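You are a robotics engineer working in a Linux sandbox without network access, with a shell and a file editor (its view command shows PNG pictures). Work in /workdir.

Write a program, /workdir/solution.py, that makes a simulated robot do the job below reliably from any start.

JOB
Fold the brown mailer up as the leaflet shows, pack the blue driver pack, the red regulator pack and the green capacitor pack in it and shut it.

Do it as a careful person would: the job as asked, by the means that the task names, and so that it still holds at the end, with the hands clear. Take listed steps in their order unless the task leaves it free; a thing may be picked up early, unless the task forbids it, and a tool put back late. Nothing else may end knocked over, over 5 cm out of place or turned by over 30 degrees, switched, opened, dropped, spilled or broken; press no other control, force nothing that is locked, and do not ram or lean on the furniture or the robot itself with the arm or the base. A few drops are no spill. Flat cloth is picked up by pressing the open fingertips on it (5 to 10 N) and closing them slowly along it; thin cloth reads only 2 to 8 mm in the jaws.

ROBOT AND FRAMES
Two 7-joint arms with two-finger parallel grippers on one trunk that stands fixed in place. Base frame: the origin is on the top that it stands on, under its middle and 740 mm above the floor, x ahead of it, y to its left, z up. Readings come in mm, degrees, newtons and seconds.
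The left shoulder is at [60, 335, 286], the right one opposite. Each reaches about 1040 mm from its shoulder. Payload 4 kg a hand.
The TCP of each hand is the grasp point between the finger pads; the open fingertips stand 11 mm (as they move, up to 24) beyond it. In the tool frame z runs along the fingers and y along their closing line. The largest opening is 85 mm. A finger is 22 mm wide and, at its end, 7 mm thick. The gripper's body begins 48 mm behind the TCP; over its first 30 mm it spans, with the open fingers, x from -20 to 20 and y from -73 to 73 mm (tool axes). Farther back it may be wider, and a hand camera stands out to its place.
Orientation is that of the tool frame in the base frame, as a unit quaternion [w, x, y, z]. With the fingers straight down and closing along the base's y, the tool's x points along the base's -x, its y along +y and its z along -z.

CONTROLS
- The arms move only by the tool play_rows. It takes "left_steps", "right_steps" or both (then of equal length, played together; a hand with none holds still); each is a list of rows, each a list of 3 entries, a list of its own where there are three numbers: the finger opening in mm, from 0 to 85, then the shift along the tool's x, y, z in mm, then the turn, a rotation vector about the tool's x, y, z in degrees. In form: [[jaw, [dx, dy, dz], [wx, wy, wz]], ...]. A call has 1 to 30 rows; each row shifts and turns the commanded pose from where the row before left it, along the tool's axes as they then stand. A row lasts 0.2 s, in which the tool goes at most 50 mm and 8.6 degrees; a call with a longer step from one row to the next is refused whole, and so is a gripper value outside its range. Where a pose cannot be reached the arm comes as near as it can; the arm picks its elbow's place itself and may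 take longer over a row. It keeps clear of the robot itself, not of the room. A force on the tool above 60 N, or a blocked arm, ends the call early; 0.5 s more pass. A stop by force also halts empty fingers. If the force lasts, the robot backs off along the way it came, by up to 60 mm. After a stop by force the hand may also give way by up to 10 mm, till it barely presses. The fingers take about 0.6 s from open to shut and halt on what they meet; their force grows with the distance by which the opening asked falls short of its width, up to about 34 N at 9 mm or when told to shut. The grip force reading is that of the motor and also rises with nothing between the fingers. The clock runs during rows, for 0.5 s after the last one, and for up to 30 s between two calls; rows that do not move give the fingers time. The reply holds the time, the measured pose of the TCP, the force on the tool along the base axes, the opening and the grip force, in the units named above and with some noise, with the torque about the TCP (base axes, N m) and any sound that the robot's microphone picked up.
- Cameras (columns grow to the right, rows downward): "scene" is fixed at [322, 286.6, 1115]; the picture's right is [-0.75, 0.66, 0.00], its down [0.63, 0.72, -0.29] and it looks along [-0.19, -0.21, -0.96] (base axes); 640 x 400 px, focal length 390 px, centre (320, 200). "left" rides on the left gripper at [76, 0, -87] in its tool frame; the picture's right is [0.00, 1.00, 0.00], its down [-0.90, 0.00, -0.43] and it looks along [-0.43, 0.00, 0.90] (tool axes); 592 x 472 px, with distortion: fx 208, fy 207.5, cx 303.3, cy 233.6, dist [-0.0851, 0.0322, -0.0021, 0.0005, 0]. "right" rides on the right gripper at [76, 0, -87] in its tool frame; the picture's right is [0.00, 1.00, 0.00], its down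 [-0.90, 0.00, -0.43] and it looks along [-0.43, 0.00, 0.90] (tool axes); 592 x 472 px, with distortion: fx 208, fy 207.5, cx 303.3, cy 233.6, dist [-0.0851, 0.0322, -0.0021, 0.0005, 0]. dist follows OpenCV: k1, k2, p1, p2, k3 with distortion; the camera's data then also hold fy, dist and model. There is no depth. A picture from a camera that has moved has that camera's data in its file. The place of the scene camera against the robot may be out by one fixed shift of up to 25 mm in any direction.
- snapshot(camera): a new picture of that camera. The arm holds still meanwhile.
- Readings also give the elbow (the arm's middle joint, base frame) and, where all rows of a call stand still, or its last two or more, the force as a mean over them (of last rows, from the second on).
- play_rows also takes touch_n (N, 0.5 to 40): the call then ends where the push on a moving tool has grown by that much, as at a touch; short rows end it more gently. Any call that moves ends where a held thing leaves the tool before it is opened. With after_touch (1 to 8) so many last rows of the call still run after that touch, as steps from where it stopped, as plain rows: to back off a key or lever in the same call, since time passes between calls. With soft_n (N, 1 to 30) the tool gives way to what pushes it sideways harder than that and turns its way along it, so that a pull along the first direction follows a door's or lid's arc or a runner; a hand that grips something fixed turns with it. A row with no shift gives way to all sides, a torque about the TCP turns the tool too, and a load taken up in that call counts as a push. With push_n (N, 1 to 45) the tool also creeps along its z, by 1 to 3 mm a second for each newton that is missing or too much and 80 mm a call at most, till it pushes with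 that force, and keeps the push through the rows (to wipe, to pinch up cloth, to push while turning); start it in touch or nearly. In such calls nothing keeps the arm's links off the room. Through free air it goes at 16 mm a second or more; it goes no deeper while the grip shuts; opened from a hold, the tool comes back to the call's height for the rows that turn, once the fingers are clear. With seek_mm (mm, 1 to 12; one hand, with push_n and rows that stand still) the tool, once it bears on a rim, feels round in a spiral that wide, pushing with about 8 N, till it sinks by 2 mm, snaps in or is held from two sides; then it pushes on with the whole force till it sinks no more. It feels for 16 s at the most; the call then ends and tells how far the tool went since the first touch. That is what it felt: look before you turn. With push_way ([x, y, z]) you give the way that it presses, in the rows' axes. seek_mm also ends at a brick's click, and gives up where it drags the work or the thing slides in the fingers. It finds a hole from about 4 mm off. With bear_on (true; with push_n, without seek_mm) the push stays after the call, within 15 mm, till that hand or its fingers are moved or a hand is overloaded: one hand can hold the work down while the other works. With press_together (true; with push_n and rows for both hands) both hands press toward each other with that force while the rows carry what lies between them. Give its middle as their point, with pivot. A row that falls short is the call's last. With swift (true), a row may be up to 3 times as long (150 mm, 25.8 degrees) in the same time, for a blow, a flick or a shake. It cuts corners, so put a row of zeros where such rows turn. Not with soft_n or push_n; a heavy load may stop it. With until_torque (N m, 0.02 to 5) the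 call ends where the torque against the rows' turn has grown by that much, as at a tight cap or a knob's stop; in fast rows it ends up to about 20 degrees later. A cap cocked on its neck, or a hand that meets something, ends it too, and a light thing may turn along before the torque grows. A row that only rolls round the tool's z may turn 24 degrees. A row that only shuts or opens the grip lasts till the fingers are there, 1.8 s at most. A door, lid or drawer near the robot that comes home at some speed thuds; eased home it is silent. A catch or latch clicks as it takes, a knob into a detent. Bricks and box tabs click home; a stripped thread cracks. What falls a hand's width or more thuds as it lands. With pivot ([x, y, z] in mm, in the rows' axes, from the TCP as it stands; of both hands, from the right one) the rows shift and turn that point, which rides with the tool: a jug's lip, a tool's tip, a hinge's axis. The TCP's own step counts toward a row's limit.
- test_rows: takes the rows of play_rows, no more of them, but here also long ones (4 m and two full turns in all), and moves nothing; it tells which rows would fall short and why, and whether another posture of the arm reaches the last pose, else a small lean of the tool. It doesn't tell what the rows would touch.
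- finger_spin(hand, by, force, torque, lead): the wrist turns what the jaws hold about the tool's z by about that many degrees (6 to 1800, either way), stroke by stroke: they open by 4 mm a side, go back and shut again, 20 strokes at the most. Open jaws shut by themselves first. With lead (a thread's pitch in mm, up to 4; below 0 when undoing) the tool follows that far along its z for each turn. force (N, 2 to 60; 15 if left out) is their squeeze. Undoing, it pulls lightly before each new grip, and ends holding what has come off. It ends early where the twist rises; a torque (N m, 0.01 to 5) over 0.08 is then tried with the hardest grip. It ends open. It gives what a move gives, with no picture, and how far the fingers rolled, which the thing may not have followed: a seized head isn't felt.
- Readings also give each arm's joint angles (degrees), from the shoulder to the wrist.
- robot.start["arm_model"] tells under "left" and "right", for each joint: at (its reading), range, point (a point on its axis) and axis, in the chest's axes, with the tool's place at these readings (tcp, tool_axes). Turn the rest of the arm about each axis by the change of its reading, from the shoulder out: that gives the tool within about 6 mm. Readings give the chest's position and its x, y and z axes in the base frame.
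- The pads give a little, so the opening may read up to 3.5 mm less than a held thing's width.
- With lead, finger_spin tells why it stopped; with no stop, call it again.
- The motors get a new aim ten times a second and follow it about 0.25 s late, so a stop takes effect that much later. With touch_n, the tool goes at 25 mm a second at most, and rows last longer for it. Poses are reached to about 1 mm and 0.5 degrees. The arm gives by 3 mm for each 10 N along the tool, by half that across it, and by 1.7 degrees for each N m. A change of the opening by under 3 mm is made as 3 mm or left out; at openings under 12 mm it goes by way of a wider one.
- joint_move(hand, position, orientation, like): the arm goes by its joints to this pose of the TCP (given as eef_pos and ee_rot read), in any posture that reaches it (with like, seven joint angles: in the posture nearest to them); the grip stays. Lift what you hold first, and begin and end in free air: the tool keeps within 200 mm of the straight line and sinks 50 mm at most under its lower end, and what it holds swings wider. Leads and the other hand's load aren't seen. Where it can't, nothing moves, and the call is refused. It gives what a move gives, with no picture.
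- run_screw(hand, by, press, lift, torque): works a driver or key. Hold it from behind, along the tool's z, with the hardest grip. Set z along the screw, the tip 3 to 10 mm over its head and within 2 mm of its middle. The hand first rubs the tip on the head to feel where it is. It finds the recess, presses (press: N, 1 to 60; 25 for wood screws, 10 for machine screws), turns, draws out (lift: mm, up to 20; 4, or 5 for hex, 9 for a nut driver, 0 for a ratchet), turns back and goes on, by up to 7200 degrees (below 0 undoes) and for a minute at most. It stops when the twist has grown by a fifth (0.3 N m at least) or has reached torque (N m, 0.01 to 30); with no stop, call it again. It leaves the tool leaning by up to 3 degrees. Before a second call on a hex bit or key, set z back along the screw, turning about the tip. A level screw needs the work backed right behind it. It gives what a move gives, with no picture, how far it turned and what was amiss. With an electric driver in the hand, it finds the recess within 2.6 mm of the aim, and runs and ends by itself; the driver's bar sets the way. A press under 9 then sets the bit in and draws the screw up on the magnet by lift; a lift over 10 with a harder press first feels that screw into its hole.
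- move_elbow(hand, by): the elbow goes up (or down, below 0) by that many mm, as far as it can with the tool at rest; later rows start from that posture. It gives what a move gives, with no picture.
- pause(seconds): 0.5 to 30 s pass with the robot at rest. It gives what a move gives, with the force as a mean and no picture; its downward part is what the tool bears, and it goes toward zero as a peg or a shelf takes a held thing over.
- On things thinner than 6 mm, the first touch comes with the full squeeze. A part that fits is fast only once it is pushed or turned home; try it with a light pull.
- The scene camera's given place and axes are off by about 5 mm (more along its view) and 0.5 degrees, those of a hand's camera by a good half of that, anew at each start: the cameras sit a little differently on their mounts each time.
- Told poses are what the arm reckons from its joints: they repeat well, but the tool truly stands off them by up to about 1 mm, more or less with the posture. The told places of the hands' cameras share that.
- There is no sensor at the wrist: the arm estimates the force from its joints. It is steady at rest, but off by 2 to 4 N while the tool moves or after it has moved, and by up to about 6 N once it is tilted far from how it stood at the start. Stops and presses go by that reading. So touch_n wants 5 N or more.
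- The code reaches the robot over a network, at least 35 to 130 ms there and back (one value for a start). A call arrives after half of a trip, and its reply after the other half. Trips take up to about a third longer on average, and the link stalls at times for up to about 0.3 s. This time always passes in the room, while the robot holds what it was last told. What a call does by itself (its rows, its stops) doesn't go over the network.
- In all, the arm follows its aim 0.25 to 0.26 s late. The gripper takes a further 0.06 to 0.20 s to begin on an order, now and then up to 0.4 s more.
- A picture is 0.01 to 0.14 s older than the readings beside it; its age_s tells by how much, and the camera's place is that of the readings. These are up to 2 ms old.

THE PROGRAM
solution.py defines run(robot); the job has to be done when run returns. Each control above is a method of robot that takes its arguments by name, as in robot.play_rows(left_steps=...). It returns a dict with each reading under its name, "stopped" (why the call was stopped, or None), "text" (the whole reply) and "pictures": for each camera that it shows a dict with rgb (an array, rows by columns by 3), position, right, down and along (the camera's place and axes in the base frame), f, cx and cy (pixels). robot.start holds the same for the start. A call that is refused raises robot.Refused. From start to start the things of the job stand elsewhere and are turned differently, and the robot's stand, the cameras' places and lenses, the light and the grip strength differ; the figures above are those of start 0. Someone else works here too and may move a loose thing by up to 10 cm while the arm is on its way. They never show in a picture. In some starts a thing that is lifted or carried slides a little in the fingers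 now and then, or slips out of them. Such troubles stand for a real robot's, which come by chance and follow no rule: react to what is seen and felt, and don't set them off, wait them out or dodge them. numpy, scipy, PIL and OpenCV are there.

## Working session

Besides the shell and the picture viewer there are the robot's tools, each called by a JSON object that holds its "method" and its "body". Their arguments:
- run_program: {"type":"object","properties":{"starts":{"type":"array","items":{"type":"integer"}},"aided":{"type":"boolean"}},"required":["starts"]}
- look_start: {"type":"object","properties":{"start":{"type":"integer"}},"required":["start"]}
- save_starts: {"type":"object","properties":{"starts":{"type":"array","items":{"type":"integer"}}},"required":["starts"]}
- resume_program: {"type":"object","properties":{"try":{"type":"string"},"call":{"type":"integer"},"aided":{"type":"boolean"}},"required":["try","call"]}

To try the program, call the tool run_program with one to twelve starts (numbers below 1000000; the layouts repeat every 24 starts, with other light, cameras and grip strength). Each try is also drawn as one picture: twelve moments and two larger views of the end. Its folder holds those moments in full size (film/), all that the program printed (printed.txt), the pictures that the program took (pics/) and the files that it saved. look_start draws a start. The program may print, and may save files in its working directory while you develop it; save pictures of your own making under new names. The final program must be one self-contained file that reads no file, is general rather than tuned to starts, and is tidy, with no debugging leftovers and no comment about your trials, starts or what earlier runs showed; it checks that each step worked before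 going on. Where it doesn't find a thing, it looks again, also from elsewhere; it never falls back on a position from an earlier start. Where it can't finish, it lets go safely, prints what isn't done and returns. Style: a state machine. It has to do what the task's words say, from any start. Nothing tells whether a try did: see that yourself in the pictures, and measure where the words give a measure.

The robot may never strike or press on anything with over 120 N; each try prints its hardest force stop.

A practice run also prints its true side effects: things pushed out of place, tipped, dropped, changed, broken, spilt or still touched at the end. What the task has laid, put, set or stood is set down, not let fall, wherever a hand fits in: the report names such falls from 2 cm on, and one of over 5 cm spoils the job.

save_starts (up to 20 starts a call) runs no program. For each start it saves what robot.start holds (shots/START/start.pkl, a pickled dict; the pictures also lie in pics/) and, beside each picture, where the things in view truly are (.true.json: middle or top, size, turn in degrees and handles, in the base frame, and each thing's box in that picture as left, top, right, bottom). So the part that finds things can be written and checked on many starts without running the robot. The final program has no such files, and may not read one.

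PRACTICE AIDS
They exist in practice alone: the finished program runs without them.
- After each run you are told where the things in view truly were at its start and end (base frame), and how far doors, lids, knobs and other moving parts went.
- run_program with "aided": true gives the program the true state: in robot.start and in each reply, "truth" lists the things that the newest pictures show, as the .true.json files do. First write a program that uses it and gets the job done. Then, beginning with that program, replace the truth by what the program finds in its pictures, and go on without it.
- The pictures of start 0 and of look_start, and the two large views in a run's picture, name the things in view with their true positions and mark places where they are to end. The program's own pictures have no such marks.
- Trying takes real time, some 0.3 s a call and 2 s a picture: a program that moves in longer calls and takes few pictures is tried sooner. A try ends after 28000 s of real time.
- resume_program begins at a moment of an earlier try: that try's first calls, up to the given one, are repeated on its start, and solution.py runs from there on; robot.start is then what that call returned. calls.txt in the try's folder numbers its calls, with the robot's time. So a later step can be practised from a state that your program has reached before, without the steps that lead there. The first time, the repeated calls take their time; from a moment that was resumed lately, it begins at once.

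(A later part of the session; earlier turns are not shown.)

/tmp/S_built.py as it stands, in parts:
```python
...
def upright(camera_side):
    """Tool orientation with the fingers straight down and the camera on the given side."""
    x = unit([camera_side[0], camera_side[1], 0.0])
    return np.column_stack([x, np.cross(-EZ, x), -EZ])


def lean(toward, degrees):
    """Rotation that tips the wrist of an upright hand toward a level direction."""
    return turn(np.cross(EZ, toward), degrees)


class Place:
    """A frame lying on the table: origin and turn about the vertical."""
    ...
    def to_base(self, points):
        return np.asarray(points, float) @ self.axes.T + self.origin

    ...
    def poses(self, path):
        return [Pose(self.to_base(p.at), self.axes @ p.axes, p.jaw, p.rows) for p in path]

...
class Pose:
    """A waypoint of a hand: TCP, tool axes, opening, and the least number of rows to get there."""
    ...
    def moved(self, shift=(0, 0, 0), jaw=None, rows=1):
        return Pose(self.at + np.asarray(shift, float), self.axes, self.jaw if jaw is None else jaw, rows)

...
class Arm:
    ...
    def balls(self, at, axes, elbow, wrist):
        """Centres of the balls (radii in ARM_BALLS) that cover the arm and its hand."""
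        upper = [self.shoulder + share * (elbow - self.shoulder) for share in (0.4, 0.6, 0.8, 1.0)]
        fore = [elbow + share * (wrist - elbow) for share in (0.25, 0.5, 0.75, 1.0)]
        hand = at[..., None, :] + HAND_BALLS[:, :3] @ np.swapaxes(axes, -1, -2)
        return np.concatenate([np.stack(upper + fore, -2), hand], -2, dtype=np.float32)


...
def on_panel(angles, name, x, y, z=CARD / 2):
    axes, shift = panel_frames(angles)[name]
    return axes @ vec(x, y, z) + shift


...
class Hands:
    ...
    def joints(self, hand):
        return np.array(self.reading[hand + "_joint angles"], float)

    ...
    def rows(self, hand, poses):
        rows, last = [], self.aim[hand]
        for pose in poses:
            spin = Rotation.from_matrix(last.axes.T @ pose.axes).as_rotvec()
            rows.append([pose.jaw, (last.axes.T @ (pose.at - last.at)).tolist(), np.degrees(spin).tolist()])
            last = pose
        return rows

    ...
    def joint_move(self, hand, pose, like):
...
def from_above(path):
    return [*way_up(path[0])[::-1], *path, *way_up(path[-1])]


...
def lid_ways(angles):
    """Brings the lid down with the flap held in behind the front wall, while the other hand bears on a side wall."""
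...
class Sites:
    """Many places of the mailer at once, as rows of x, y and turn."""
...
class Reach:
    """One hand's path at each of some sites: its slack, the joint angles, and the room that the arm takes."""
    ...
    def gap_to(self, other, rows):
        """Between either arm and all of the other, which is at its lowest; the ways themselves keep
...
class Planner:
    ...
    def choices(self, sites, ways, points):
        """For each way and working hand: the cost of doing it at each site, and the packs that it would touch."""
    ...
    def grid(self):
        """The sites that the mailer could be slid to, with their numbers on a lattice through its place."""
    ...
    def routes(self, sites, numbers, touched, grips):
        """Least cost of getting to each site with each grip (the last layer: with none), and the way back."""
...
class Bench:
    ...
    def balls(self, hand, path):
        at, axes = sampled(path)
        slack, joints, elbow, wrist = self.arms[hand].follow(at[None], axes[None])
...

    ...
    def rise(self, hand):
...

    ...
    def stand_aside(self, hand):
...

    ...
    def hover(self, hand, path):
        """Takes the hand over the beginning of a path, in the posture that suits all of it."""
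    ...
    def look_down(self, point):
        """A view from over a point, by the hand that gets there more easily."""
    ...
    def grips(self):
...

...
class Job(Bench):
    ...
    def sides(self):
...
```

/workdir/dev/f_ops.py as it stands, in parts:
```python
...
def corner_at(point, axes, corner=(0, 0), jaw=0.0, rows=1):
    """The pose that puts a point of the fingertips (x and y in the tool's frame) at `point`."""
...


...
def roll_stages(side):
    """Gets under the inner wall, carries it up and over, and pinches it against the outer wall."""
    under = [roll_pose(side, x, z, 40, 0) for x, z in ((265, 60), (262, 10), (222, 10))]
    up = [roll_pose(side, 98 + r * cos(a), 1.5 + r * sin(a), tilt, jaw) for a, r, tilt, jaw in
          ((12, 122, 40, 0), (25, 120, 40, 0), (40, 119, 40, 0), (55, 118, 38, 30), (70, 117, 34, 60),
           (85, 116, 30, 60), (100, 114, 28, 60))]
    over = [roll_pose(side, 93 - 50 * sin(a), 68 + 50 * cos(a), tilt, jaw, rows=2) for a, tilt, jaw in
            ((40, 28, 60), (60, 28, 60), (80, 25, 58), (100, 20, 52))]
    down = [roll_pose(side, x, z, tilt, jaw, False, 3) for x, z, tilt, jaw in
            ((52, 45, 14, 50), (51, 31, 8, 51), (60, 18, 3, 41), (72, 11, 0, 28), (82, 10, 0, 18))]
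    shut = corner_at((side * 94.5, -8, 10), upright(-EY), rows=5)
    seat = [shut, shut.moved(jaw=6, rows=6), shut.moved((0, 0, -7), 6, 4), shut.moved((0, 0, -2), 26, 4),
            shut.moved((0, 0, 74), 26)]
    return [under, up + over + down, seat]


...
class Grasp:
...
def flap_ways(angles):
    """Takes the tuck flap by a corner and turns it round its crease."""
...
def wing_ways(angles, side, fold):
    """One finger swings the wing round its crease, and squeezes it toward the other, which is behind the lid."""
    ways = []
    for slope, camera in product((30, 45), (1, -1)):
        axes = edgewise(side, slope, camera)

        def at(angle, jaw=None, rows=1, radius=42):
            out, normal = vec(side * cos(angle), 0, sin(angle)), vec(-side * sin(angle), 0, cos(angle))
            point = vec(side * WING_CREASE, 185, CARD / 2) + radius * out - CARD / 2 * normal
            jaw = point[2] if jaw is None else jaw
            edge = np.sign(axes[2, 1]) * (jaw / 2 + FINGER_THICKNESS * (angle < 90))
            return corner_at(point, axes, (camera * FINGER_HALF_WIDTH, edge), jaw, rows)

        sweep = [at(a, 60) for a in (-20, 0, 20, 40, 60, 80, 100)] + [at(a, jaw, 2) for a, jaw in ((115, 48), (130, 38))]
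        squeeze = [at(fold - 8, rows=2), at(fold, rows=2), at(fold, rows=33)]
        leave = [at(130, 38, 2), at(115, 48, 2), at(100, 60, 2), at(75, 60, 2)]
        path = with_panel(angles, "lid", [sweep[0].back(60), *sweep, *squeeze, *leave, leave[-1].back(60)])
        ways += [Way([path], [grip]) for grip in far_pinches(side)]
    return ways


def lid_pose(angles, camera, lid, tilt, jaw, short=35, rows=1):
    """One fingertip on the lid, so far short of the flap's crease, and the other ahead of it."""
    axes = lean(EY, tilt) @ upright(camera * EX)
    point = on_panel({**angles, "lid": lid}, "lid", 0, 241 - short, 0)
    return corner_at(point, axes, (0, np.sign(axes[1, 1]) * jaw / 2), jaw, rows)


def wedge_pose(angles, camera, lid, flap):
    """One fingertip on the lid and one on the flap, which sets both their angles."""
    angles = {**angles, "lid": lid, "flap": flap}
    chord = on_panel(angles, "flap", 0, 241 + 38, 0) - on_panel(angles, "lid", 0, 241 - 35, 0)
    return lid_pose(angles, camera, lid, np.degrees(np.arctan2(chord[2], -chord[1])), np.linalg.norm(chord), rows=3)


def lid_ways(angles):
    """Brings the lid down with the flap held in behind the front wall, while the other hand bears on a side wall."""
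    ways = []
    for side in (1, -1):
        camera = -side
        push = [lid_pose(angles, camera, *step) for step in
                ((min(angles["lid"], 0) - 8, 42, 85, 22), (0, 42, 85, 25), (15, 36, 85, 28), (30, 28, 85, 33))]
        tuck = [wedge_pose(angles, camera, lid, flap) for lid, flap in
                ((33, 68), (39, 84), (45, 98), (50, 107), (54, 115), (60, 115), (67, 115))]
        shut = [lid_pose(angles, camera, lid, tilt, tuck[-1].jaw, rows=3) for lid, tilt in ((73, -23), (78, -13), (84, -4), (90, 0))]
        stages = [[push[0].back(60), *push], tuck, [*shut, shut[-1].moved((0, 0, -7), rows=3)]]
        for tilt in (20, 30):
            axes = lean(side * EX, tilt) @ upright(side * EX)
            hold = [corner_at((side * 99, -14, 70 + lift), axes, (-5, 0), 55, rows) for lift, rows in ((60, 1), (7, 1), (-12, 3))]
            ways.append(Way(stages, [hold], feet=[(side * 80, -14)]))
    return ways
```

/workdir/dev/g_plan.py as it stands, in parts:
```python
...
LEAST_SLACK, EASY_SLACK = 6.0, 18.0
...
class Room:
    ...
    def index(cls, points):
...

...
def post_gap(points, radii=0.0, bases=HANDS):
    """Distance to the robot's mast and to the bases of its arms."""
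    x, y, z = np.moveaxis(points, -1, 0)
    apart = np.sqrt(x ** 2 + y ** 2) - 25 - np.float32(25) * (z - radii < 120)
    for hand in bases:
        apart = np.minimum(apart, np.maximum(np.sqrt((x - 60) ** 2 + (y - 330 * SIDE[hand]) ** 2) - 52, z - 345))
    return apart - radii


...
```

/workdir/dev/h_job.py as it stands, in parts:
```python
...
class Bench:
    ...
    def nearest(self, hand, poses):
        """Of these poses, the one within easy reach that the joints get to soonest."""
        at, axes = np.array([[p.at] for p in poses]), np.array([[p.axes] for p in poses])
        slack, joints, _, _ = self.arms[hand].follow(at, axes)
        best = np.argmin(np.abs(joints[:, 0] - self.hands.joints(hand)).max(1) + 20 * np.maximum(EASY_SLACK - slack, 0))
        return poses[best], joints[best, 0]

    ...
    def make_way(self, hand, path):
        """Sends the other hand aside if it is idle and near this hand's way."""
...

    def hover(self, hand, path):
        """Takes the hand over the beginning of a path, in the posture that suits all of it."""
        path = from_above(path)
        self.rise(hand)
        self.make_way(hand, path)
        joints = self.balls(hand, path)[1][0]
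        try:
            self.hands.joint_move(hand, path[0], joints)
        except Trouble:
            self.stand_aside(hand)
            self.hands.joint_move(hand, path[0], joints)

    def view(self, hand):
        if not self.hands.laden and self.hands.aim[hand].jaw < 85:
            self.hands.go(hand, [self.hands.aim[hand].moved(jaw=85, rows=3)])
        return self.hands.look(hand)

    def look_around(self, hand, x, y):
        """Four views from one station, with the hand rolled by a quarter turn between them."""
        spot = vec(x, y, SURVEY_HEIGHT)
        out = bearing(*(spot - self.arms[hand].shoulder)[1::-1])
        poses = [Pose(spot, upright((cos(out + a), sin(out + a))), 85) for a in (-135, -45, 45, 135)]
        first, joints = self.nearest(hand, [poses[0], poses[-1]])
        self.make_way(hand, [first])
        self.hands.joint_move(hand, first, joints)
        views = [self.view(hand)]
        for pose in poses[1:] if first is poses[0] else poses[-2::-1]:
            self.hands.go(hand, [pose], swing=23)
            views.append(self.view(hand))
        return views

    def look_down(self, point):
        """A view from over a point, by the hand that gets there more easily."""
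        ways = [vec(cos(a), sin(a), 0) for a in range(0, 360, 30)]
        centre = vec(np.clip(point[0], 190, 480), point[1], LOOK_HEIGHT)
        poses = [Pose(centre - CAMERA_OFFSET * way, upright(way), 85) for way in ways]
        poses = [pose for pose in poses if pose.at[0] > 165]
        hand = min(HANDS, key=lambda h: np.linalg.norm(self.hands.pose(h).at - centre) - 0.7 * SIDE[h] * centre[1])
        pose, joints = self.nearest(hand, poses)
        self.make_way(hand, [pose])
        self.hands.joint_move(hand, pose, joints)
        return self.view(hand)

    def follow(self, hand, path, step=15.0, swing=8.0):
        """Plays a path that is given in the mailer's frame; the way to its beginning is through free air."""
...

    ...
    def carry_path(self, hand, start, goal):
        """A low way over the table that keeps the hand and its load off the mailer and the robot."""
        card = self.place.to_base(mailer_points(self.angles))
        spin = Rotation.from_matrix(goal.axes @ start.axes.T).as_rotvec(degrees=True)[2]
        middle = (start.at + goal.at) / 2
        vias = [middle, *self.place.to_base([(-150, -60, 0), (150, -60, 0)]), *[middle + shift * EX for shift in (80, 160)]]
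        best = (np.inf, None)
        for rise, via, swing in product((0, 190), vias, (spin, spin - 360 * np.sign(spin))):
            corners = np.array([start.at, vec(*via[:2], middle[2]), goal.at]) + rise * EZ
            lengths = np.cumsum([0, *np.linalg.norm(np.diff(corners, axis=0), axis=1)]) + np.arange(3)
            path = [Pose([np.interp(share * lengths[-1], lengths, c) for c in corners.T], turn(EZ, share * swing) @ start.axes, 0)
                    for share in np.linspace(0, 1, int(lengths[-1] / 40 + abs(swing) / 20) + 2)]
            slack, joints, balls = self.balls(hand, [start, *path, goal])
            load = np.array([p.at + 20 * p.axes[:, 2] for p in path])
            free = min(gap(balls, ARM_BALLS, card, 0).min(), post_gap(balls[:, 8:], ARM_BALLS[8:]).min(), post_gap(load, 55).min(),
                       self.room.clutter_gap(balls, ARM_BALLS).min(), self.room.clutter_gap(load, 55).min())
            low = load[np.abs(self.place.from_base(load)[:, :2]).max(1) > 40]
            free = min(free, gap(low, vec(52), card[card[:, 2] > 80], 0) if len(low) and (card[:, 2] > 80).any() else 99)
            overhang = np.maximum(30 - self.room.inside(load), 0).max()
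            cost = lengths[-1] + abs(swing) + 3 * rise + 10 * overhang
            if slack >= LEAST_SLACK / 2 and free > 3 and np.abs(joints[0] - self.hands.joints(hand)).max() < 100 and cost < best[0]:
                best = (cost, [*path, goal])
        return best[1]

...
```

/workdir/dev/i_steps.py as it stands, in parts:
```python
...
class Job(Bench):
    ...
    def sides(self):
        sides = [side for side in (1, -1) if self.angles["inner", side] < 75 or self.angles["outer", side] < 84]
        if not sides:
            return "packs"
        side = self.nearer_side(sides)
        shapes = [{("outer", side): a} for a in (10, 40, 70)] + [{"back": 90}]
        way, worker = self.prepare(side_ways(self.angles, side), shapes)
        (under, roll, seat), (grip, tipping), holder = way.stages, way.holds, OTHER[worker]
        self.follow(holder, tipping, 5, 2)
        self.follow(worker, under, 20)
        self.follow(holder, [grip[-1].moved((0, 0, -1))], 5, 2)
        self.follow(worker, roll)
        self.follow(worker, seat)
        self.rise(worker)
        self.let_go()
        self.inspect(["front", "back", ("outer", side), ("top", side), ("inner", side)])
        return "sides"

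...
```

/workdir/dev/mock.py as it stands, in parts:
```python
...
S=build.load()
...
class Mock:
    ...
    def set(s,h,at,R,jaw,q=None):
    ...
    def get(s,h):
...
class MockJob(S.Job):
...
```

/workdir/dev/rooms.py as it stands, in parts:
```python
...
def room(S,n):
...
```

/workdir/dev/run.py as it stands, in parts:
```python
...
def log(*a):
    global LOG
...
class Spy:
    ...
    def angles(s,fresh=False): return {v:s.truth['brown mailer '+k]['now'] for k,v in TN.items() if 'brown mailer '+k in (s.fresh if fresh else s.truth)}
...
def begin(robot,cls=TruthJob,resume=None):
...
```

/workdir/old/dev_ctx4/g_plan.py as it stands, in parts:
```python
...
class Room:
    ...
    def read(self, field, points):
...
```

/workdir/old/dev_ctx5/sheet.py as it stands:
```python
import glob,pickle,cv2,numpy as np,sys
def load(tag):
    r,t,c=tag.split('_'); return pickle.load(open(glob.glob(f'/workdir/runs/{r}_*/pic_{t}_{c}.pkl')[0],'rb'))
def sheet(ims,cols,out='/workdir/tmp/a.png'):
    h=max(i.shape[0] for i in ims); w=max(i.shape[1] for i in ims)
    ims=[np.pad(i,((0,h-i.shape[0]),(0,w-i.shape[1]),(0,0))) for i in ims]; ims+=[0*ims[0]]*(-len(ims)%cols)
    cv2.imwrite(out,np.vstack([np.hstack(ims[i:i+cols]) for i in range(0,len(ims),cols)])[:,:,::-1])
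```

View /workdir/tmp/a.png

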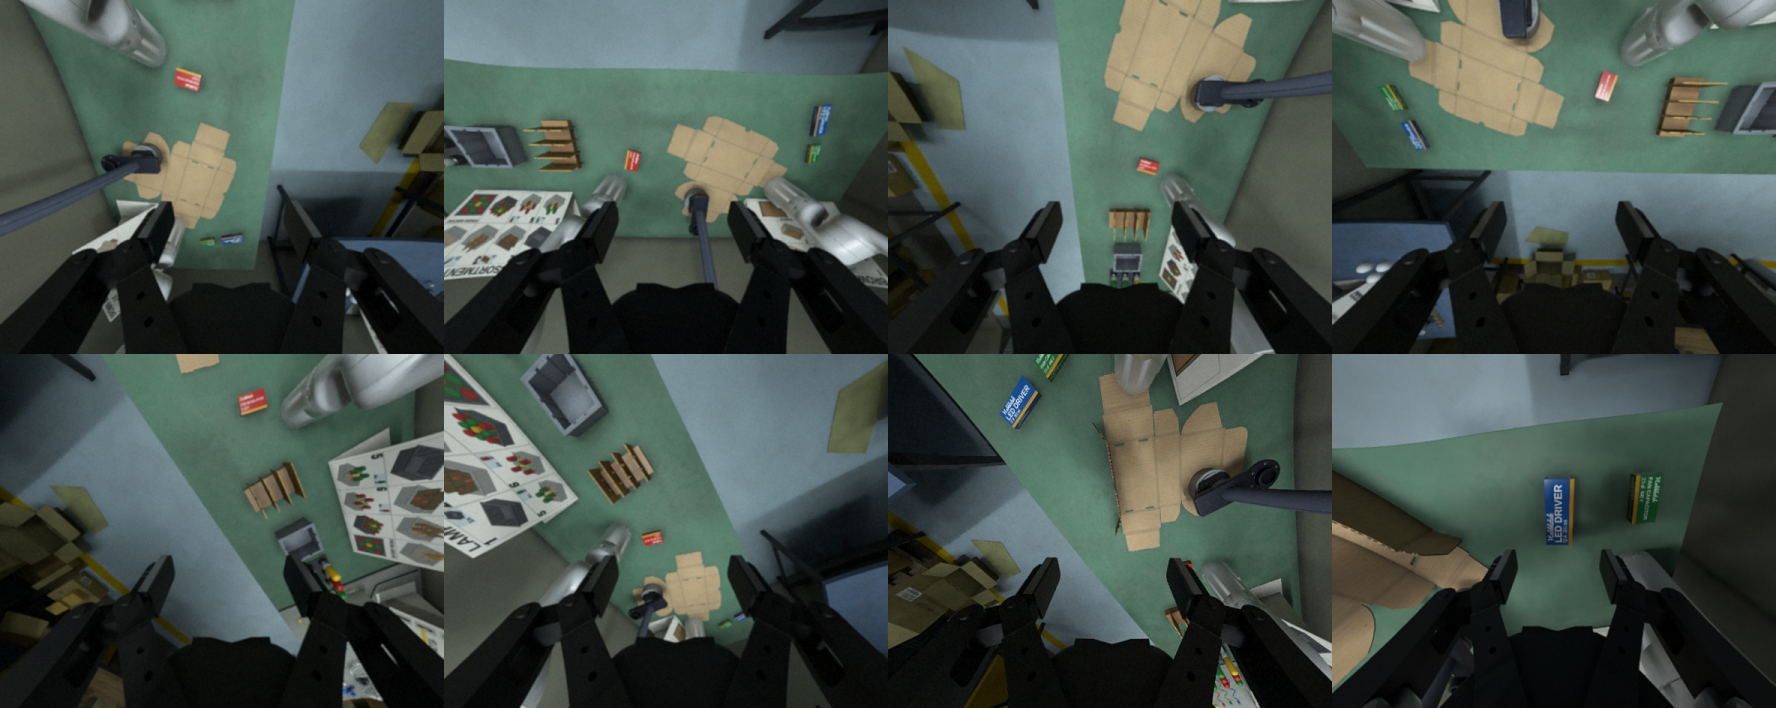

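```bash
cd /workdir; cat > dev/post.py <<'E'
# rebuild a mock job from a saved state + last picture's readings (dev only)
import sys; sys.path.insert(0,'/workdir/dev')
from mock import *
import sheet
sys.modules['S']=S
np.set_printoptions(precision=0,suppress=True,linewidth=200)
def state(run,start,k=-1):
    f=sorted(glob.glob(f'/workdir/runs/{run}_start{start}/state_*.pkl'))[k]
    d,key,aim,st,truth,rep=pickle.load(open(f,'rb'))
    m=Mock(start%24); j=MockJob(m); m.job=j; arms=j.arms; j.__dict__.update(d); j.arms=arms; j.out=''; j.state=st
    m.r.update({k:v for k,v in rep.items() if k.startswith(('left','right'))}); j.hands.reading=dict(m.r); j.hands.aim=aim
    return m,j
E
cat > tmp/d2.py <<'E'
from post import *
def spy(m):
    f=m.joint_move
    def g(hand,position,orientation,like): print('  joint_move',hand,np.array(position),'cam',m.get(hand)[1][:2,0].round(1)*10,'from',np.array(m.r[hand+'_joint angles']),'to',np.array(like),end=' '); r=f(hand,position,orientation,like); print('cam',m.get(hand)[1][:,0]*10); return r
    m.joint_move=g
for s in (21,22,16):
    m,j=state('044',s); print(s,j.state,j.place,{h:(np.array(m.r[h+'_eef_pos']),np.array(m.r[h+'_joint angles'])) for h in S.HANDS},j.loose); spy(m)
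    if s==21: j.look_down(j.place.to_base((70,110,0)))
    if s==22:
        j.make_way=lambda *a:None; j.take_hold=lambda g:(print('hold',list(g),[j.place.poses(p)[0].at for p in g.values()]),j.hover(list(g)[0],j.place.poses(list(g.values())[0])),1/0)
        try: j.sides()
        except ZeroDivisionError: print(j.out)
m,j=state('044',8); print(j.place,j.room.far)
pl=S.Planner(j.arms,j.room,j.place,j.angles,j.loose); sites,numbers,touched=pl.grid(); reached,before,usable=pl.routes(sites,numbers,touched,j.grips()); print(len(sites.rows),np.isfinite(reached[-1]).sum(),pl.allowed)
for L in (-2,-12):
    ways=S.lid_ways({**j.angles,'lid':L}); print(L,[np.isfinite(c).sum() for w,h,c,_ in pl.choices(S.Sites(sites.rows[::3]),ways,pl.points)])
E
PYTHONPATH=dev python3 tmp/d2.py; for s in 8 16 22 4; do grep -c "== front_wall" runs/044_start$s/log.txt; done; grep "==\|click" runs/044_start8/log.txt | cut -c1-190 | tail -n +5
```

```text
2
2
2
2
155.8 == front_wall  |236,100,2 y80 t0| F=88 fe-=-20 fe+=-20
155.8 == back_wall  |236,100,2 y80 t0| F=88 fe-=-20 fe+=-20
263.9 == back_wall  |232,60,2 y-33 t0| F=88 B=70 L=-18 T=1 fe-=-19 t-=1 w-=1 fe+=-19
263.9 == ears  |232,60,2 y-33 t0| F=88 B=70 L=-18 T=1 fe-=-19 t-=1 w-=1 fe+=-19
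344.2 == ears  |253,81,2 y20 t0| F=88 B=59 L=-18 T=1 fe-=-19 t-=1 i-=1 w-=1 fe+=89 be+=85
434.5 == ears  |271,261,2 y-122 t0| F=89 B=62 L=-19 T=1 fe-=90 be-=88 t-=1 i-=1 w-=1 fe+=89 be+=85
434.5 == sides  |271,261,2 y-122 t0| F=89 B=62 L=-19 T=1 fe-=90 be-=88 t-=1 i-=1 w-=1 fe+=89 be+=85
502.0 == sides  |272,260,2 y-123 t0| F=88 B=90 L=-19 T=1 fe-=90 be-=90 o-=90 t-=77 i-=102 w-=1 fe+=89 be+=85 tab[-90.2   2.1]
590.3 == sides  |250,160,2 y49 t0| F=88 B=83 L=-18 T=1 fe-=90 be-=90 o-=90 t-=78 i-=101 w-=1 fe+=90 be+=90 o+=90 t+=74 i+=106 tab[90.3  2.5] tab[-90.2   2. ]
590.3 == packs  |250,160,2 y49 t0| F=88 B=83 L=-18 T=1 fe-=90 be-=90 o-=90 t-=78 i-=101 w-=1 fe+=90 be+=90 o+=90 t+=74 i+=106 tab[90.3  2.5] tab[-90.2   2. ]
649.8 == packs  |249,155,2 y55 t0| F=88 B=83 L=-18 T=1 fe-=90 be-=90 o-=90 t-=78 i-=101 w-=1 fe+=90 be+=90 o+=90 t+=74 i+=106 tab[90.3  2.5] tab[-90.3   2. ]
692.4 == packs  |249,155,2 y55 t0| F=88 B=83 L=-18 T=1 fe-=90 be-=90 o-=90 t-=78 i-=101 w-=1 fe+=90 be+=90 o+=90 t+=74 i+=106 tab[90.3  2.5] tab[-90.3   2. ]
750.5 == packs  |249,155,2 y55 t0| F=88 B=83 L=-18 T=1 fe-=90 be-=90 o-=90 t-=78 i-=101 w-=1 fe+=90 be+=90 o+=90 t+=74 i+=106 tab[90.3  2.5] tab[-90.3   2. ]
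750.5 == flap  |249,155,2 y55 t0| F=88 B=83 L=-18 T=1 fe-=90 be-=90 o-=90 t-=78 i-=101 w-=1 fe+=90 be+=90 o+=90 t+=74 i+=106 tab[90.3  2.5] tab[-90.3   2. ]
807.1 == flap  |248,155,2 y55 t0| F=88 B=83 L=-18 T=67 fe-=90 be-=90 o-=90 t-=78 i-=101 w-=1 fe+=90 be+=90 o+=90 t+=74 i+=105 tab[90.2  2.5] tab[-90.2   1.9]
807.1 == wings  |248,155,2 y55 t0| F=88 B=83 L=-18 T=67 fe-=90 be-=90 o-=90 t-=78 i-=101 w-=1 fe+=90 be+=90 o+=90 t+=74 i+=105 tab[90.2  2.5] tab[-90.2   1.9]
859.5 == wings  |247,157,2 y48 t0| F=88 B=91 L=1 T=66 fe-=90 be-=90 o-=90 t-=79 i-=100 w-=1 fe+=90 be+=90 o+=90 t+=74 i+=105 w+=2 tab[90.2  2.4] tab[-90.3   1.8]
904.2 == wings  |248,155,2 y48 t0| F=88 B=90 T=66 fe-=90 be-=90 o-=90 t-=80 i-=99 w-=1 fe+=90 be+=90 o+=90 t+=79 i+=100 w+=87 tab[90.3  1.8] tab[-90.3   1.7]
   >>915 heard: click, click
949.1 == wings  |247,155,2 y48 t0| F=89 B=90 L=-2 T=66 fe-=90 be-=90 o-=90 t-=80 i-=99 w-=1 fe+=90 be+=90 o+=90 t+=79 i+=100 w+=89 tab[90.3  1.9] tab[-90.3   1.7]
1008.0 == wings  |226,175,2 y26 t0| F=89 B=90 L=-2 T=66 fe-=90 be-=90 o-=90 t-=80 i-=99 w-=89 fe+=90 be+=90 o+=90 t+=78 i+=101 w+=88 tab[90.3  2. ] tab[-90.3   1.7]
1008.0 == lid  |226,175,2 y26 t0| F=89 B=90 L=-2 T=66 fe-=90 be-=90 o-=90 t-=80 i-=99 w-=89 fe+=90 be+=90 o+=90 t+=78 i+=101 w+=88 tab[90.3  2. ] tab[-90.3   1.7]
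1008.0 == end lid  |226,175,2 y26 t0| F=89 B=90 L=-2 T=66 fe-=90 be-=90 o-=90 t-=80 i-=99 w-=89 fe+=90 be+=90 o+=90 t+=78 i+=101 w+=88 tab[90.3  2. ] tab[-90.3   1.7]Traceback (most recent call last):
  File "/workdir/tmp/d2.py", line 1, in <module>
    from post import *
  File "/workdir/dev/post.py", line 3, in <module>
    from mock import *
  File "/workdir/dev/mock.py", line 6, in <module>
    S=build.load()
  File "/workdir/dev/build.py", line 4, in load
    m=types.ModuleType('S'); open('/tmp/S_built.py','w').write(source()); exec(compile(source(),'/tmp/S_built.py','exec'),m.__dict__); return m
                                                                          ~~~~^^^^^^^^^^^^^^^^^^^^^^^^^^^^^^^^^^^^^^^^^^^^^^^^^^^^^^^
  File "/tmp/S_built.py", line 4, in <module>
    import cv2
ModuleNotFoundError: No module named 'cv2'
```

```bash
cd /workdir; cat > dev/py <<'E'
#!/bin/bash
PYTHONPATH=/workdir/dev:$PYTHONPATH OMP_NUM_THREADS=1 OPENBLAS_NUM_THREADS=1 exec python3 "$@"
E
chmod +x dev/py; dev/py tmp/d2.py; grep -h "==\|click" runs/044_start16/log.txt | cut -c1-190 | tail -n 7;  grep -h "==\|click" runs/044_start22/log.txt | cut -c1-120 | tail -n 8
```

```text
21 front_wall (169.0, -119.0, 70.0 deg) {'left': (array([400., 429., 370.]), array([-13.,   5.,   4.,  89.,  -0.,  85.,  17.])), 'right': (array([ 228., -129.,  370.]), array([ -33.,  -18.,  -59.,  100.,  -15.,   89., -144.]))} {'red': (165.0, 248.0, 165.0 deg), 'green': (208.0, -432.0, -167.0 deg), 'blue': (325.0, -407.0, -167.0 deg)}
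  joint_move right [190.  60. 370.] cam [-5. -9.] from [ -33.  -18.  -59.  100.  -15.   89. -144.] to [ 102.   16.   42.   79.  -11.   88. -151.] cam [ -0. -10.   0.]
22 sides (137.0, -75.0, -15.0 deg) {'left': (array([400., 430., 370.]), array([-15.,   5.,   2.,  89.,  -0.,  85.,  17.])), 'right': (array([ 399., -430.,  370.]), array([  51.,   16.,   89.,   91.,  -17.,   89., -142.]))} {'red': (70.0, 150.0, -1.0 deg), 'green': (30.0, -540.0, 240.0 deg), 'blue': (240.0, -540.0, 240.0 deg)}
hold ['left'] [array([ 193., -154.,  100.])]
  joint_move left [ 193. -154.  330.] cam [10. -0.] from [-15.   5.   2.  89.  -0.  85.  17.] to [ 75.  27.   0.  68.   0.  86. 120.] cam [-10.   3.  -0.]
 si:l1*1(217,85,52)
16 packs (299.0, -31.0, 82.0 deg) {'left': (array([297., -21., 323.]), array([175., -51.,  94.,  80.,  18.,  89.,  84.])), 'right': (array([ 400., -430.,  370.]), array([  50.,   17.,   88.,   90.,  -17.,   89., -141.]))} {'red': (208.0, 482.0, 152.0 deg), 'green': (210.0, -480.0, 30.0 deg), 'blue': (219.0, -319.0, 160.0 deg)}
(226.0, 175.0, 26.0 deg) 690.0
9463 9053 [[0. 0. 0.]]
-2 []
-12 []
391.6 == sides  |281,-70,2 y113 t0| F=88 B=64 L=-19 T=1 fe-=90 be-=88 t-=1 i-=1 w-=1 fe+=90 be+=85
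   >>440 heard: click, click
462.9 == sides  |280,-70,2 y112 t0| F=88 B=91 L=-19 T=1 fe-=90 be-=90 o-=90 t-=81 i-=99 w-=1 fe+=89 be+=85 tab[-90.3   1.7]
   >>511 heard: click, click
527.1 == sides  |299,-31,2 y82 t0| F=89 B=90 L=-19 T=1 fe-=90 be-=90 o-=90 t-=81 i-=98 w-=1 fe+=90 be+=90 o+=90 t+=81 i+=99 tab[90.3  1.7] tab[-90.3   1.7]
527.1 == packs  |299,-31,2 y82 t0| F=89 B=90 L=-19 T=1 fe-=90 be-=90 o-=90 t-=81 i-=98 w-=1 fe+=90 be+=90 o+=90 t+=81 i+=99 tab[90.3  1.7] tab[-90.3   1.7]
559.0 == end packs  |299,-31,2 y82 t0| F=89 B=90 L=-19 T=1 fe-=90 be-=90 o-=90 t-=81 i-=98 w-=1 fe+=90 be+=90 o+=90 t+=81 i+=99 tab[90.3  1.7] tab[-90.3   1.7]
156.7 == front_wall  |194,-92,2 y75 t0| F=91 fe-=-30 fe+=-30
156.7 == back_wall  |194,-92,2 y75 t0| F=91 fe-=-30 fe+=-30
250.6 == back_wall  |214,-112,2 y-150 t0| F=91 B=70 L=-18 T=1 fe-=-30 fe+=-30 t+=1 w+=1
250.6 == ears  |214,-112,2 y-150 t0| F=91 B=70 L=-18 T=1 fe-=-30 fe+=-30 t+=1 w+=1
346.4 == ears  |216,-114,2 y143 t0| F=88 B=64 L=-18 T=1 fe-=90 be-=85 w-=1 fe+=-30 t+=1 i+=1 w+=1
439.6 == ears  |137,-75,2 y-15 t0| F=89 B=61 L=-18 T=1 fe-=89 be-=86 w-=1 fe+=90 be+=87 t+=1 i+=1 w+=1
439.6 == sides  |137,-75,2 y-15 t0| F=89 B=61 L=-18 T=1 fe-=89 be-=86 w-=1 fe+=90 be+=87 t+=1 i+=1 w+=1
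443.5 == end sides  |137,-75,2 y-15 t0| F=89 B=61 L=-18 T=1 fe-=89 be-=86 w-=1 fe+=90 be+=87 t+=1 i+=1 w+=1
```

```bash
cd /workdir; grep plan runs/044_start22/log.txt | tail -n 2; cat > tmp/d2.py <<'E'
from post import *
m,j=state('044',8)
pl=S.Planner(j.arms,j.room,j.place,j.angles,j.loose); sites,numbers,touched=pl.grid(); sites=S.Sites(sites.rows[::3])
for B in (89,89.9):
  for w in S.lid_ways({**j.angles,'back':B})[::2]:
    for h in S.HANDS:
        r=S.Reach(j.arms[h],j.room,S.from_above(w.work),sites); hd=S.Reach(j.arms[S.OTHER[h]],j.room,S.from_above(w.holds[0]),sites)
        rows=np.flatnonzero((r.slack>6)&(hd.slack>6)); print(B,h,(r.slack>6).sum(),(hd.slack>6).sum(),len(rows),np.sort(r.gap_to(hd,rows))[-3:])
for p in w.work: print(p.at,p.axes[:,2]*100,round(p.jaw))
E
dev/py tmp/d2.py
```

```text
   plan 1s: ('way 2 by left', [(['left'], '(136.0, -74.0, 345.5 deg)')], [])
   plan 1s: ('way 1 by left', [(['left'], '(217.0, 85.0, 52.5 deg)')], [])
89 left 16 1534 2 [-89. -72.]
89 right 142 1540 34 [-62. -62. -62.]
89 left 153 1530 39 [-60. -60. -58.]
89 right 12 1548 0 []
89.9 left 16 1534 2 [-83. -73.]
89.9 right 128 1540 24 [-65. -65. -61.]
89.9 left 136 1530 32 [-61. -61. -60.]
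89.9 right 14 1548 2 [-80. -62.]
[  0.  93. 241.] [  0. -67. -74.] 85
[  0.  52. 196.] [  0. -67. -74.] 85
[  0.  36. 195.] [  0. -67. -74.] 85
[  0.  10. 186.] [  0. -59. -81.] 85
[  0. -13. 170.] [  0. -47. -88.] 85
[  0.  -5. 165.] [  0. -37. -93.] 62
[  0. -15. 154.] [  0. -12. -99.] 56
[  0. -24. 144.] [  0.  11. -99.] 50
[  0. -29. 135.] [  0.  28. -96.] 46
[  0. -33. 128.] [  0.  42. -91.] 42
[  0. -39. 118.] [  0.  51. -86.] 42
[  0. -44. 106.] [  0.  61. -79.] 42
[  0. -45. 106.] [  0.  39. -92.] 42
[  0. -44. 104.] [  0.  22. -97.] 42
[  0. -43.  99.] [   0.    7. -100.] 42
[  0. -42.  92.] [   0.    0. -100.] 42
[  0. -42.  85.] [   0.    0. -100.] 42
```

```bash
cd /workdir
cat > solution.py <<'E'
import sys; sys.path.insert(0,'/workdir/dev')
from run import *
def run(robot):
    job,state,spy=begin(robot); H=job.hands
    for h in S.HANDS: job.rise(h)
    job.stand_aside('right')
    P=lambda x,y,z,a:S.Pose((x,y,z),S.upright((S.cos(a),S.sin(a))),85)
    def jm(h,p,like=None):
        like=job.balls(h,[p,p])[1][0] if like is None else like
        try: H.joint_move(h,p,like); log('ok',p.at,H.joints(h)); return True
        except S.Trouble as e: log('no',p.at,np.array(like),str(e)[:80])
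    def test(h,path):
        r=robot.test_rows(**{h+'_steps':H.rows(h,path)}); return r
    home=P(400,430,370,0)
    jm('left',home,[-15,5,2,89,0,85,17])
    T=P(193,-154,330,165); log(test('left',[P(330,140,350,90),T])['text'][:500])
    for p in (T,P(193,-154,330,0),P(240,-154,330,165),P(193,-60,330,165)):
        if jm('left',p): jm('left',home,[-15,5,2,89,0,85,17]) or (jm('left',P(330,100,350,90)),jm('left',home))
    if jm('left',P(330,100,350,90)): jm('left',T)
    jm('left',P(330,100,350,90))
    for z in (60,200,330,470):
        for a in (0,90,180):
            for y in (0,-120):
                best=None
                for x in range(240,20,-15):
                    r=test('left',[P(330,y,z,a),P(x,y,z,a)]); t=r['text']
                    if 'short' in t and 'no row' not in t.lower() or 'meet' in t: break
                    best=x
                log(z,a,y,best,t[:110].replace('\n',' '))
E
```

```text
(no output)
```

{"method": "run_program", "body": {"starts": [22], "aided": true}}

```text
start 22: the program ran to its end; ended at 102 s after 230 calls; force stops 0; side effects: none; picture: runs/045_start22/film.png
truly, at the start (base frame, mm): brown mailer middle [196.0, -93.0, 2.0], turned 76.0 degrees; blue driver pack middle [212.0, -385.0, 11.0], turned -114.0 degrees; brown mailer inside top [192.0, -92.0, 3.0], turned 76.0 degrees; red regulator pack middle [70.0, 150.0, 11.0], turned -1.0 degrees; brown mailer right front ear middle [315.0, 1.0, 2.0], turned to -0.0 degrees (shut 90.0, open 0.0); brown mailer front wall middle [285.0, -116.0, 2.0], turned to 0.0 degrees (shut 90.0, open 0.0); brown mailer right outer wall middle [229.0, 34.0, 2.0], turned to -0.0 degrees (shut 90.0, open 0.0); brown mailer right wall top middle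 [238.0, 70.0, 2.0], turned to 0.0 degrees (shut 90.0, open 0.0); brown mailer right inner wall middle [247.0, 105.0, 2.0], turned to 0.0 degrees (shut 90.0, open 0.0); brown mailer left front ear middle [254.0, -234.0, 2.0], turned to -0.0 degrees (shut 90.0, open 0.0); brown mailer right back ear middle [138.0, 47.0, 2.0], turned to 0.0 degrees (shut 90.0, open 0.0); brown mailer left outer wall middle [163.0, -221.0, 2.0], turned to -0.0 degrees (shut 90.0, open 0.0); brown mailer back wall middle [106.0, -70.0, 2.0], turned to -0.0 degrees (shut 90.0, open 0.0); brown mailer left wall top middle [154.0, -257.0, 2.0], turned to 0.0 degrees (shut 90.0, open 0.0); brown mailer left back ear middle [78.0, -188.0, 2.0], turned to 0.0 degrees (shut 90.0, open 0.0); brown mailer left inner wall middle [145.0, -292.0, 2.0], turned to 0.0 degrees (shut 90.0, open 0.0)
truly, at the end (base frame, mm): brown mailer middle [196.0, -93.0, 2.0], turned 76.0 degrees; blue driver pack middle [212.0, -385.0, 11.0], turned -114.0 degrees; brown mailer inside top [192.0, -92.0, 3.0], turned 76.0 degrees; red regulator pack middle [70.0, 150.0, 11.0], turned -1.0 degrees; green capacitor pack middle [14.0, -456.0, 11.0], turned -120.0 degrees; brown mailer right inner wall middle [247.0, 105.0, 2.0], turned to 0.0 degrees (shut 90.0, open 0.0); brown mailer right wall top middle [238.0, 70.0, 2.0], turned to 0.0 degrees (shut 90.0, open 0.0); brown mailer right front ear middle [315.0, 1.0, 2.0], turned to -0.0 degrees (shut 90.0, open 0.0); brown mailer right outer wall middle [229.0, 34.0, 2.0], turned to -0.0 degrees (shut 90.0, open 0.0); brown mailer right back ear middle [138.0, 47.0, 2.0], turned to 0.0 degrees (shut 90.0, open 0.0); brown mailer front wall middle [285.0, -116.0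, 2.0], turned to 0.0 degrees (shut 90.0, open 0.0); brown mailer left front ear middle [254.0, -234.0, 2.0], turned to -0.0 degrees (shut 90.0, open 0.0); brown mailer back wall middle [106.0, -70.0, 2.0], turned to -0.0 degrees (shut 90.0, open 0.0)
truly, parts that move: brown mailer right front ear turns from 90 (shut) to 0 (open) degrees: -0 at the start, -0 to -0 on the way, -0 at the end; brown mailer front wall turns from 90 (shut) to 0 (open) degrees: 0 at the start, 0 to 0 on the way, 0 at the end; brown mailer right outer wall turns from 90 (shut) to 0 (open) degrees: -0 at the start, -0 to -0 on the way, -0 at the end; brown mailer right wall top turns from 90 (shut) to 0 (open) degrees: 0 at the start, 0 to 0 on the way, 0 at the end; brown mailer right inner wall turns from 90 (shut) to 0 (open) degrees: 0 at the start, 0 to 0 on the way, 0 at the end; brown mailer left front ear turns from 90 (shut) to 0 (open) degrees: -0 at the start, -0 to -0 on the way, -0 at the end; brown mailer right back ear turns from 90 (shut) to 0 (open) degrees: 0 at the start, 0 to 0 on the way, 0 at the end; brown mailer left outer wall turns from 90 (shut) to 0 (open) degrees: -0 at the start, -0 to -0 on the way, -0 at the end
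```

```bash
cd /workdir; cut -c1-330 runs/045_start22/log.txt | grep -v refused
```

```text
ok [400. 430. 370.] [-14.   6.   3.  89.  -0.  86.  17.]
left hand would fall short: row 2 (row 2: the arm would meet the robot's body; short by 72.0 mm and 16.0 degrees; another posture of the arm reaches the last pose)
ok [ 193. -154.  330.] [ 75.  27.   0.  67.   0.  86. 120.]
ok [400. 430. 370.] [-11.   5.   6.  89.  -1.  85.  17.]
ok [ 193. -154.  330.] [ 74.  27.  -1.  67.   1.  86. -75.]
ok [400. 430. 370.] [-9.  5.  8. 89. -1. 85. 18.]
ok [ 240. -154.  330.] [ 69.  29.  -0.  64.   0.  88. 125.]
ok [400. 430. 370.] [-9.  6.  8. 89. -1. 86. 17.]
ok [193. -60. 330.] [ 69.  14.  -3.  86.   1.  80. 123.]
ok [400. 430. 370.] [-11.   5.   7.  89.  -1.  86.  18.]
ok [330. 100. 350.] [  36.    6.   -5.   92.    1.   82. -131.]
ok [ 193. -154.  330.] [ 74.  27.  -1.  68.   1.  86. 120.]
ok [330. 100. 350.] [  41.    6.    1.   92.    0.   82. -130.]
60 0 0 60 left hand would fall short: row 2 (row 2: the arm would meet the robot's body; short by 16.0 mm and 0.0 degree
60 0 -120 30 every row is in reach
60 90 0 105 left hand would fall short: row 2 (row 2: the arm would meet the robot's body; short by 10.0 mm and 0.0 degree
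60 90 -120 30 every row is in reach
60 180 0 None left hand would fall short: row 2 (row 2: the arm would meet the robot's body; short by 20.0 mm and 0.0 degree
60 180 -120 None left hand would fall short: row 1, 2 (row 1: joint 7 at its end (1 is at the shoulder); short by 29.0 mm and 7
200 0 0 30 every row is in reach
200 0 -120 30 every row is in reach
200 90 0 60 left hand would fall short: row 2 (row 2: the arm would meet the robot's body; short by 13.0 mm and 0.0 degree
200 90 -120 30 every row is in reach
200 180 0 None left hand would fall short: row 2 (row 2: the arm would meet the robot's body; short by 38.0 mm and 0.0 degree
200 180 -120 None left hand would fall short: row 1, 2 (row 1: joint 6, 7 at its end (1 is at the shoulder); short by 25.0 mm an
330 0 0 30 every row is in reach
330 0 -120 30 every row is in reach
330 90 0 30 every row is in reach
330 90 -120 30 every row is in reach
330 180 0 None left hand would fall short: row 2 (row 2: the arm would meet the robot's body; short by 11.0 mm and 0.0 degree
330 180 -120 None left hand would fall short: row 1, 2 (row 1: joint 6, 7 at its end (1 is at the shoulder); short by 37.0 mm an
470 0 0 30 every row is in reach
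470 0 -120 None left hand would fall short: row 1 (row 1: joint 6 at its end (1 is at the shoulder); short by 5.0 mm and 1.0 d
470 90 0 30 every row is in reach
470 90 -120 None left hand would fall short: row 1 (row 1: joint 6 at its end (1 is at the shoulder); short by 5.0 mm and 0.0 d
470 180 0 None left hand would fall short: row 1, 2 (row 1: joint 6, 7 at its end (1 is at the shoulder); short by 27.0 mm an
470 180 -120 None left hand would fall short: row 1, 2 (row 1: joint 6, 7 at its end (1 is at the shoulder); short by 74.0 mm an
```

```bash
cd /workdir; cat > dev/ed.py <<'E'
def sub(f,a,b,n=1):
    f='/workdir/dev/'+f; s=open(f).read(); assert s.count(a)>=1,(f,a); open(f,'w').write(s.replace(a,b) if n==0 else s.replace(a,b,n))
def cut(f,a,b,new):
    f='/workdir/dev/'+f; s=open(f).read(); i=s.index(a); j=s.index(b,i) if b else len(s); open(f,'w').write(s[:i]+new+s[j:])
E
dev/py - <<'E'
from ed import *
h='h_job.py'; o='f_ops.py'; g='g_plan.py'
sub(h,'''        best = np.argmin(np.abs(joints[:, 0] - self.hands.joints(hand)).max(1) + 20 * np.maximum(EASY_SLACK - slack, 0))
''','''        strain = 20 * np.maximum(EASY_SLACK - slack, 0) + 5 * np.abs(joints[:, 0, 2])
        best = np.argmin(np.abs(joints[:, 0] - self.hands.joints(hand)).max(1) + strain)
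''')
cut(h,'    def hover(self','    def view(self','''    def travel(self, hand, pose, joints):
        """Through the free air over the table; by way of the place aside if the robot finds no direct way."""
        self.rise(hand)
        self.make_way(hand, [pose])
        try:
            self.hands.joint_move(hand, pose, joints)
        except Trouble:
            for idle in set(HANDS) - set(self.holding or {}):
                self.stand_aside(idle)
            self.hands.joint_move(hand, pose, joints)

    def hover(self, hand, path):
        """Takes the hand over the beginning of a path, in the posture that suits all of it."""
        path = from_above(path)
        self.make_way(hand, path)
        self.travel(hand, path[0], self.balls(hand, path)[1][0])

''')
sub(h,'''        self.make_way(hand, [first])
        self.hands.joint_move(hand, first, joints)
''','''        self.travel(hand, first, joints)
''')
sub(h,'''        pose, joints = self.nearest(hand, poses)
        self.make_way(hand, [pose])
        self.hands.joint_move(hand, pose, joints)
''','''        self.travel(hand, *self.nearest(hand, poses))
''')
sub(h,'product((0, 190), vias','product((0, 50), vias')
sub(h,'''and np.abs(joints[0] - self.hands.joints(hand)).max() < 100 and cost''','''and joints[:, 1].min() > 8 and cost''')
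sub(g,'''        apart = np.minimum(apart, np.maximum(np.sqrt((x - 60) ** 2 + (y - 330 * SIDE[hand]) ** 2) - 52, z - 345))''','''        apart = np.minimum(apart, np.sqrt((x - 60) ** 2 + (y - 330 * SIDE[hand]) ** 2) - 52)''')
sub(g,"and to the bases of its arms","and to the columns of its arms")
# lid
sub(o,'short=35, rows=1','short=44, rows=1')
sub(o,'241 + 38, 0) - on_panel(angles, "lid", 0, 241 - 35, 0)','241 + 36, 0) - on_panel(angles, "lid", 0, 241 - 44, 0)')
sub(o,'''((min(angles["lid"], 0) - 8, 42, 85, 22), (0, 42, 85, 25), (15, 36, 85, 28), (30, 28, 85, 33))]''','''((min(angles["lid"], 0) - 8, 27, 85, 22), (0, 27, 85, 25), (15, 27, 85, 32), (30, 27, 85, 42))]''')
sub(o,'(60, 115), (67, 115))','(60, 115), (66, 115))')
sub(o,'((73, -23), (78, -13), (84, -4), (90, 0))','((72, -17), (78, -9), (84, -3), (90, 0))')
sub(o,'''        for tilt in (20, 30):
            axes = lean(side * EX, tilt) @ upright(side * EX)''','''        for tilt in (20, 28, 36):
            axes = lean(side * EX, tilt) @ upright(side * EX)''')
# wings
cut(o,'        def at(angle, jaw=None','        squeeze =','''        def at(angle, jaw=None, rows=1, radius=44):
            out, normal = vec(side * cos(angle), 0, sin(angle)), vec(-side * sin(angle), 0, cos(angle))
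            point = vec(side * WING_CREASE, 180, CARD / 2) + radius * out - CARD / 2 * normal
            jaw = point[2] if jaw is None else jaw
            edge = np.sign(axes[2, 1]) * (jaw / 2 + FINGER_THICKNESS * (angle < 90))
            return corner_at(point, axes, (camera * FINGER_HALF_WIDTH, edge), jaw, rows)

        sweep = [at(a, 66, 2, radius) for a, radius in ((-20, 52), (0, 50), (20, 53), (40, 55), (60, 55), (80, 52), (100, 48))]
        sweep += [at(115, 52, 2, 46), at(130, 40, 2)]
''')
sub(o,'leave = [at(130, 38, 2), at(115, 48, 2), at(100, 60, 2), at(75, 60, 2)]','leave = [at(130, 40, 2), at(115, 50, 2), at(100, 60, 2), at(75, 60, 2)]')
# roll
sub(o,'''            shut.moved((0, 0, 74), 26)]
    return [under, up + over + down, seat]''','''            shut.moved((0, 0, 74), 26)]
    home = [shut.moved((0, 14, z - 10), rows=rows) for z, rows in ((84, 4), (74, 1), (62, 4), (62, 4), (84, 2))]
    return [under, up + over + down, seat, home]''')
sub(o,'carries it up and over, and pinches it against the outer wall."""','carries it up and over, pinches it against the outer wall, and\n    presses the tabs home."""')
i='i_steps.py'
sub(i,'(under, roll, seat), (grip','(under, roll, seat, home), (grip')
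sub(i,'''        self.follow(worker, seat)
''','''        self.follow(worker, seat)
        self.follow(worker, home)
''')
E
cat > tmp/d2.py <<'E'
from post import *
m,j=state('044',8)
for n in (8,22):
    j.room=rooms.room(S,n); j.place=S.Place(226,100,26)
    pl=S.Planner(j.arms,j.room,j.place,j.angles,j.loose); sites,numbers,touched=pl.grid(); sites=S.Sites(sites.rows[::3])
    for name,ways in (('lid',S.lid_ways(j.angles)),('wing',S.wing_ways({**j.angles,'lid':-18},1,154)),('flap',S.flap_ways({**j.angles,'lid':-18,'flap':0}))):
        C=[c for w,h,c,_ in pl.choices(sites,ways,pl.points)]; print(n,name,len(sites.rows),np.isfinite(np.min(C,0)).sum(),(np.min(C,0)<100).sum())
for p in S.lid_ways(j.angles)[0].work: print(p.at,p.axes[1:,2]*100,round(p.jaw),end='; ')
E
dev/py tmp/d2.py; python3 dev/mock.py 8 22 0 16 | cut -c1-330
```

```text
8 lid 3107 69 2
8 wing 3107 268 168
8 flap 3107 269 64
22 lid 2301 38 0
22 wing 2301 147 72
22 flap 2301 129 21
[  0.  71. 242.] [-45. -89.] 85; [  0.  44. 188.] [-45. -89.] 85; [  0.  28. 187.] [-45. -89.] 85; [  0.   6. 178.] [-45. -89.] 85; [  0.  -9. 161.] [-45. -89.] 85; [  0.  -1. 159.] [-45. -89.] 68; [  0. -10. 150.] [-24. -97.] 62; [  0. -17. 141.] [  -4. -100.] 55; [  0. -21. 133.] [ 11. -99.] 50; [  0. -25. 127.] [ 22. -97.] 46; [  0. -30. 118.] [ 33. -95.] 46; [  0. -35. 109.] [ 42. -91.] 46; [  0. -36. 106.] [ 29. -96.] 46; [  0. -36. 102.] [ 16. -99.] 46; [  0. -35.  98.] [   5. -100.] 46; [  0. -35.  92.] [   0. -100.] 46; [  0. -35.  85.] [   0. -100.] 46; 22 t=925 calls=283 cpu=9 [b>30,-540][g>210,-540] fr:r2 ba:r5*1(216,-113,-149) ea:r1*1(216,-113,144) ea:l0*1(216,67,24) si:l1*1(216,107,46) si:r1*1(256,307,98) pa:l0*1(256,-33,98)J pa:r2 pa:r7 fl:r15*1(236,-133,114) wi:r3 wi:l0*1(116,107,144) li:r2*1(156,107,174)
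 0 t=32 calls=18 cpu=1  TROUBLE(make_room) the green pack cannot be moved
 8 t=924 calls=276 cpu=12 J[b>0,540] fr:r6 ba:l1*1(237,60,-32) ea:l0*1(257,80,20) ea:l0*2(277,300,-115) si:l0 si:l1*2(257,160,50) pa:l0J pa:l6 pa:l5J fl:l3*1(257,120,65) wi:l9 wi:l4*1(217,120,12) li:r2*1(217,-20,28)
16 t=797 calls=251 cpu=11 [g>210,-480] fr:l0 ba:l1*1(265,9,-21) ea:l0*1(245,89,24) ea:r0*1(285,-51,114) si:r0 si:l0*1(305,-51,84) pa:l0 pa:r2 pa:r7 fl:r16*1(285,-71,114) wi:r3 wi:l3*1(265,169,54) li:l3*1(305,49,84)
```

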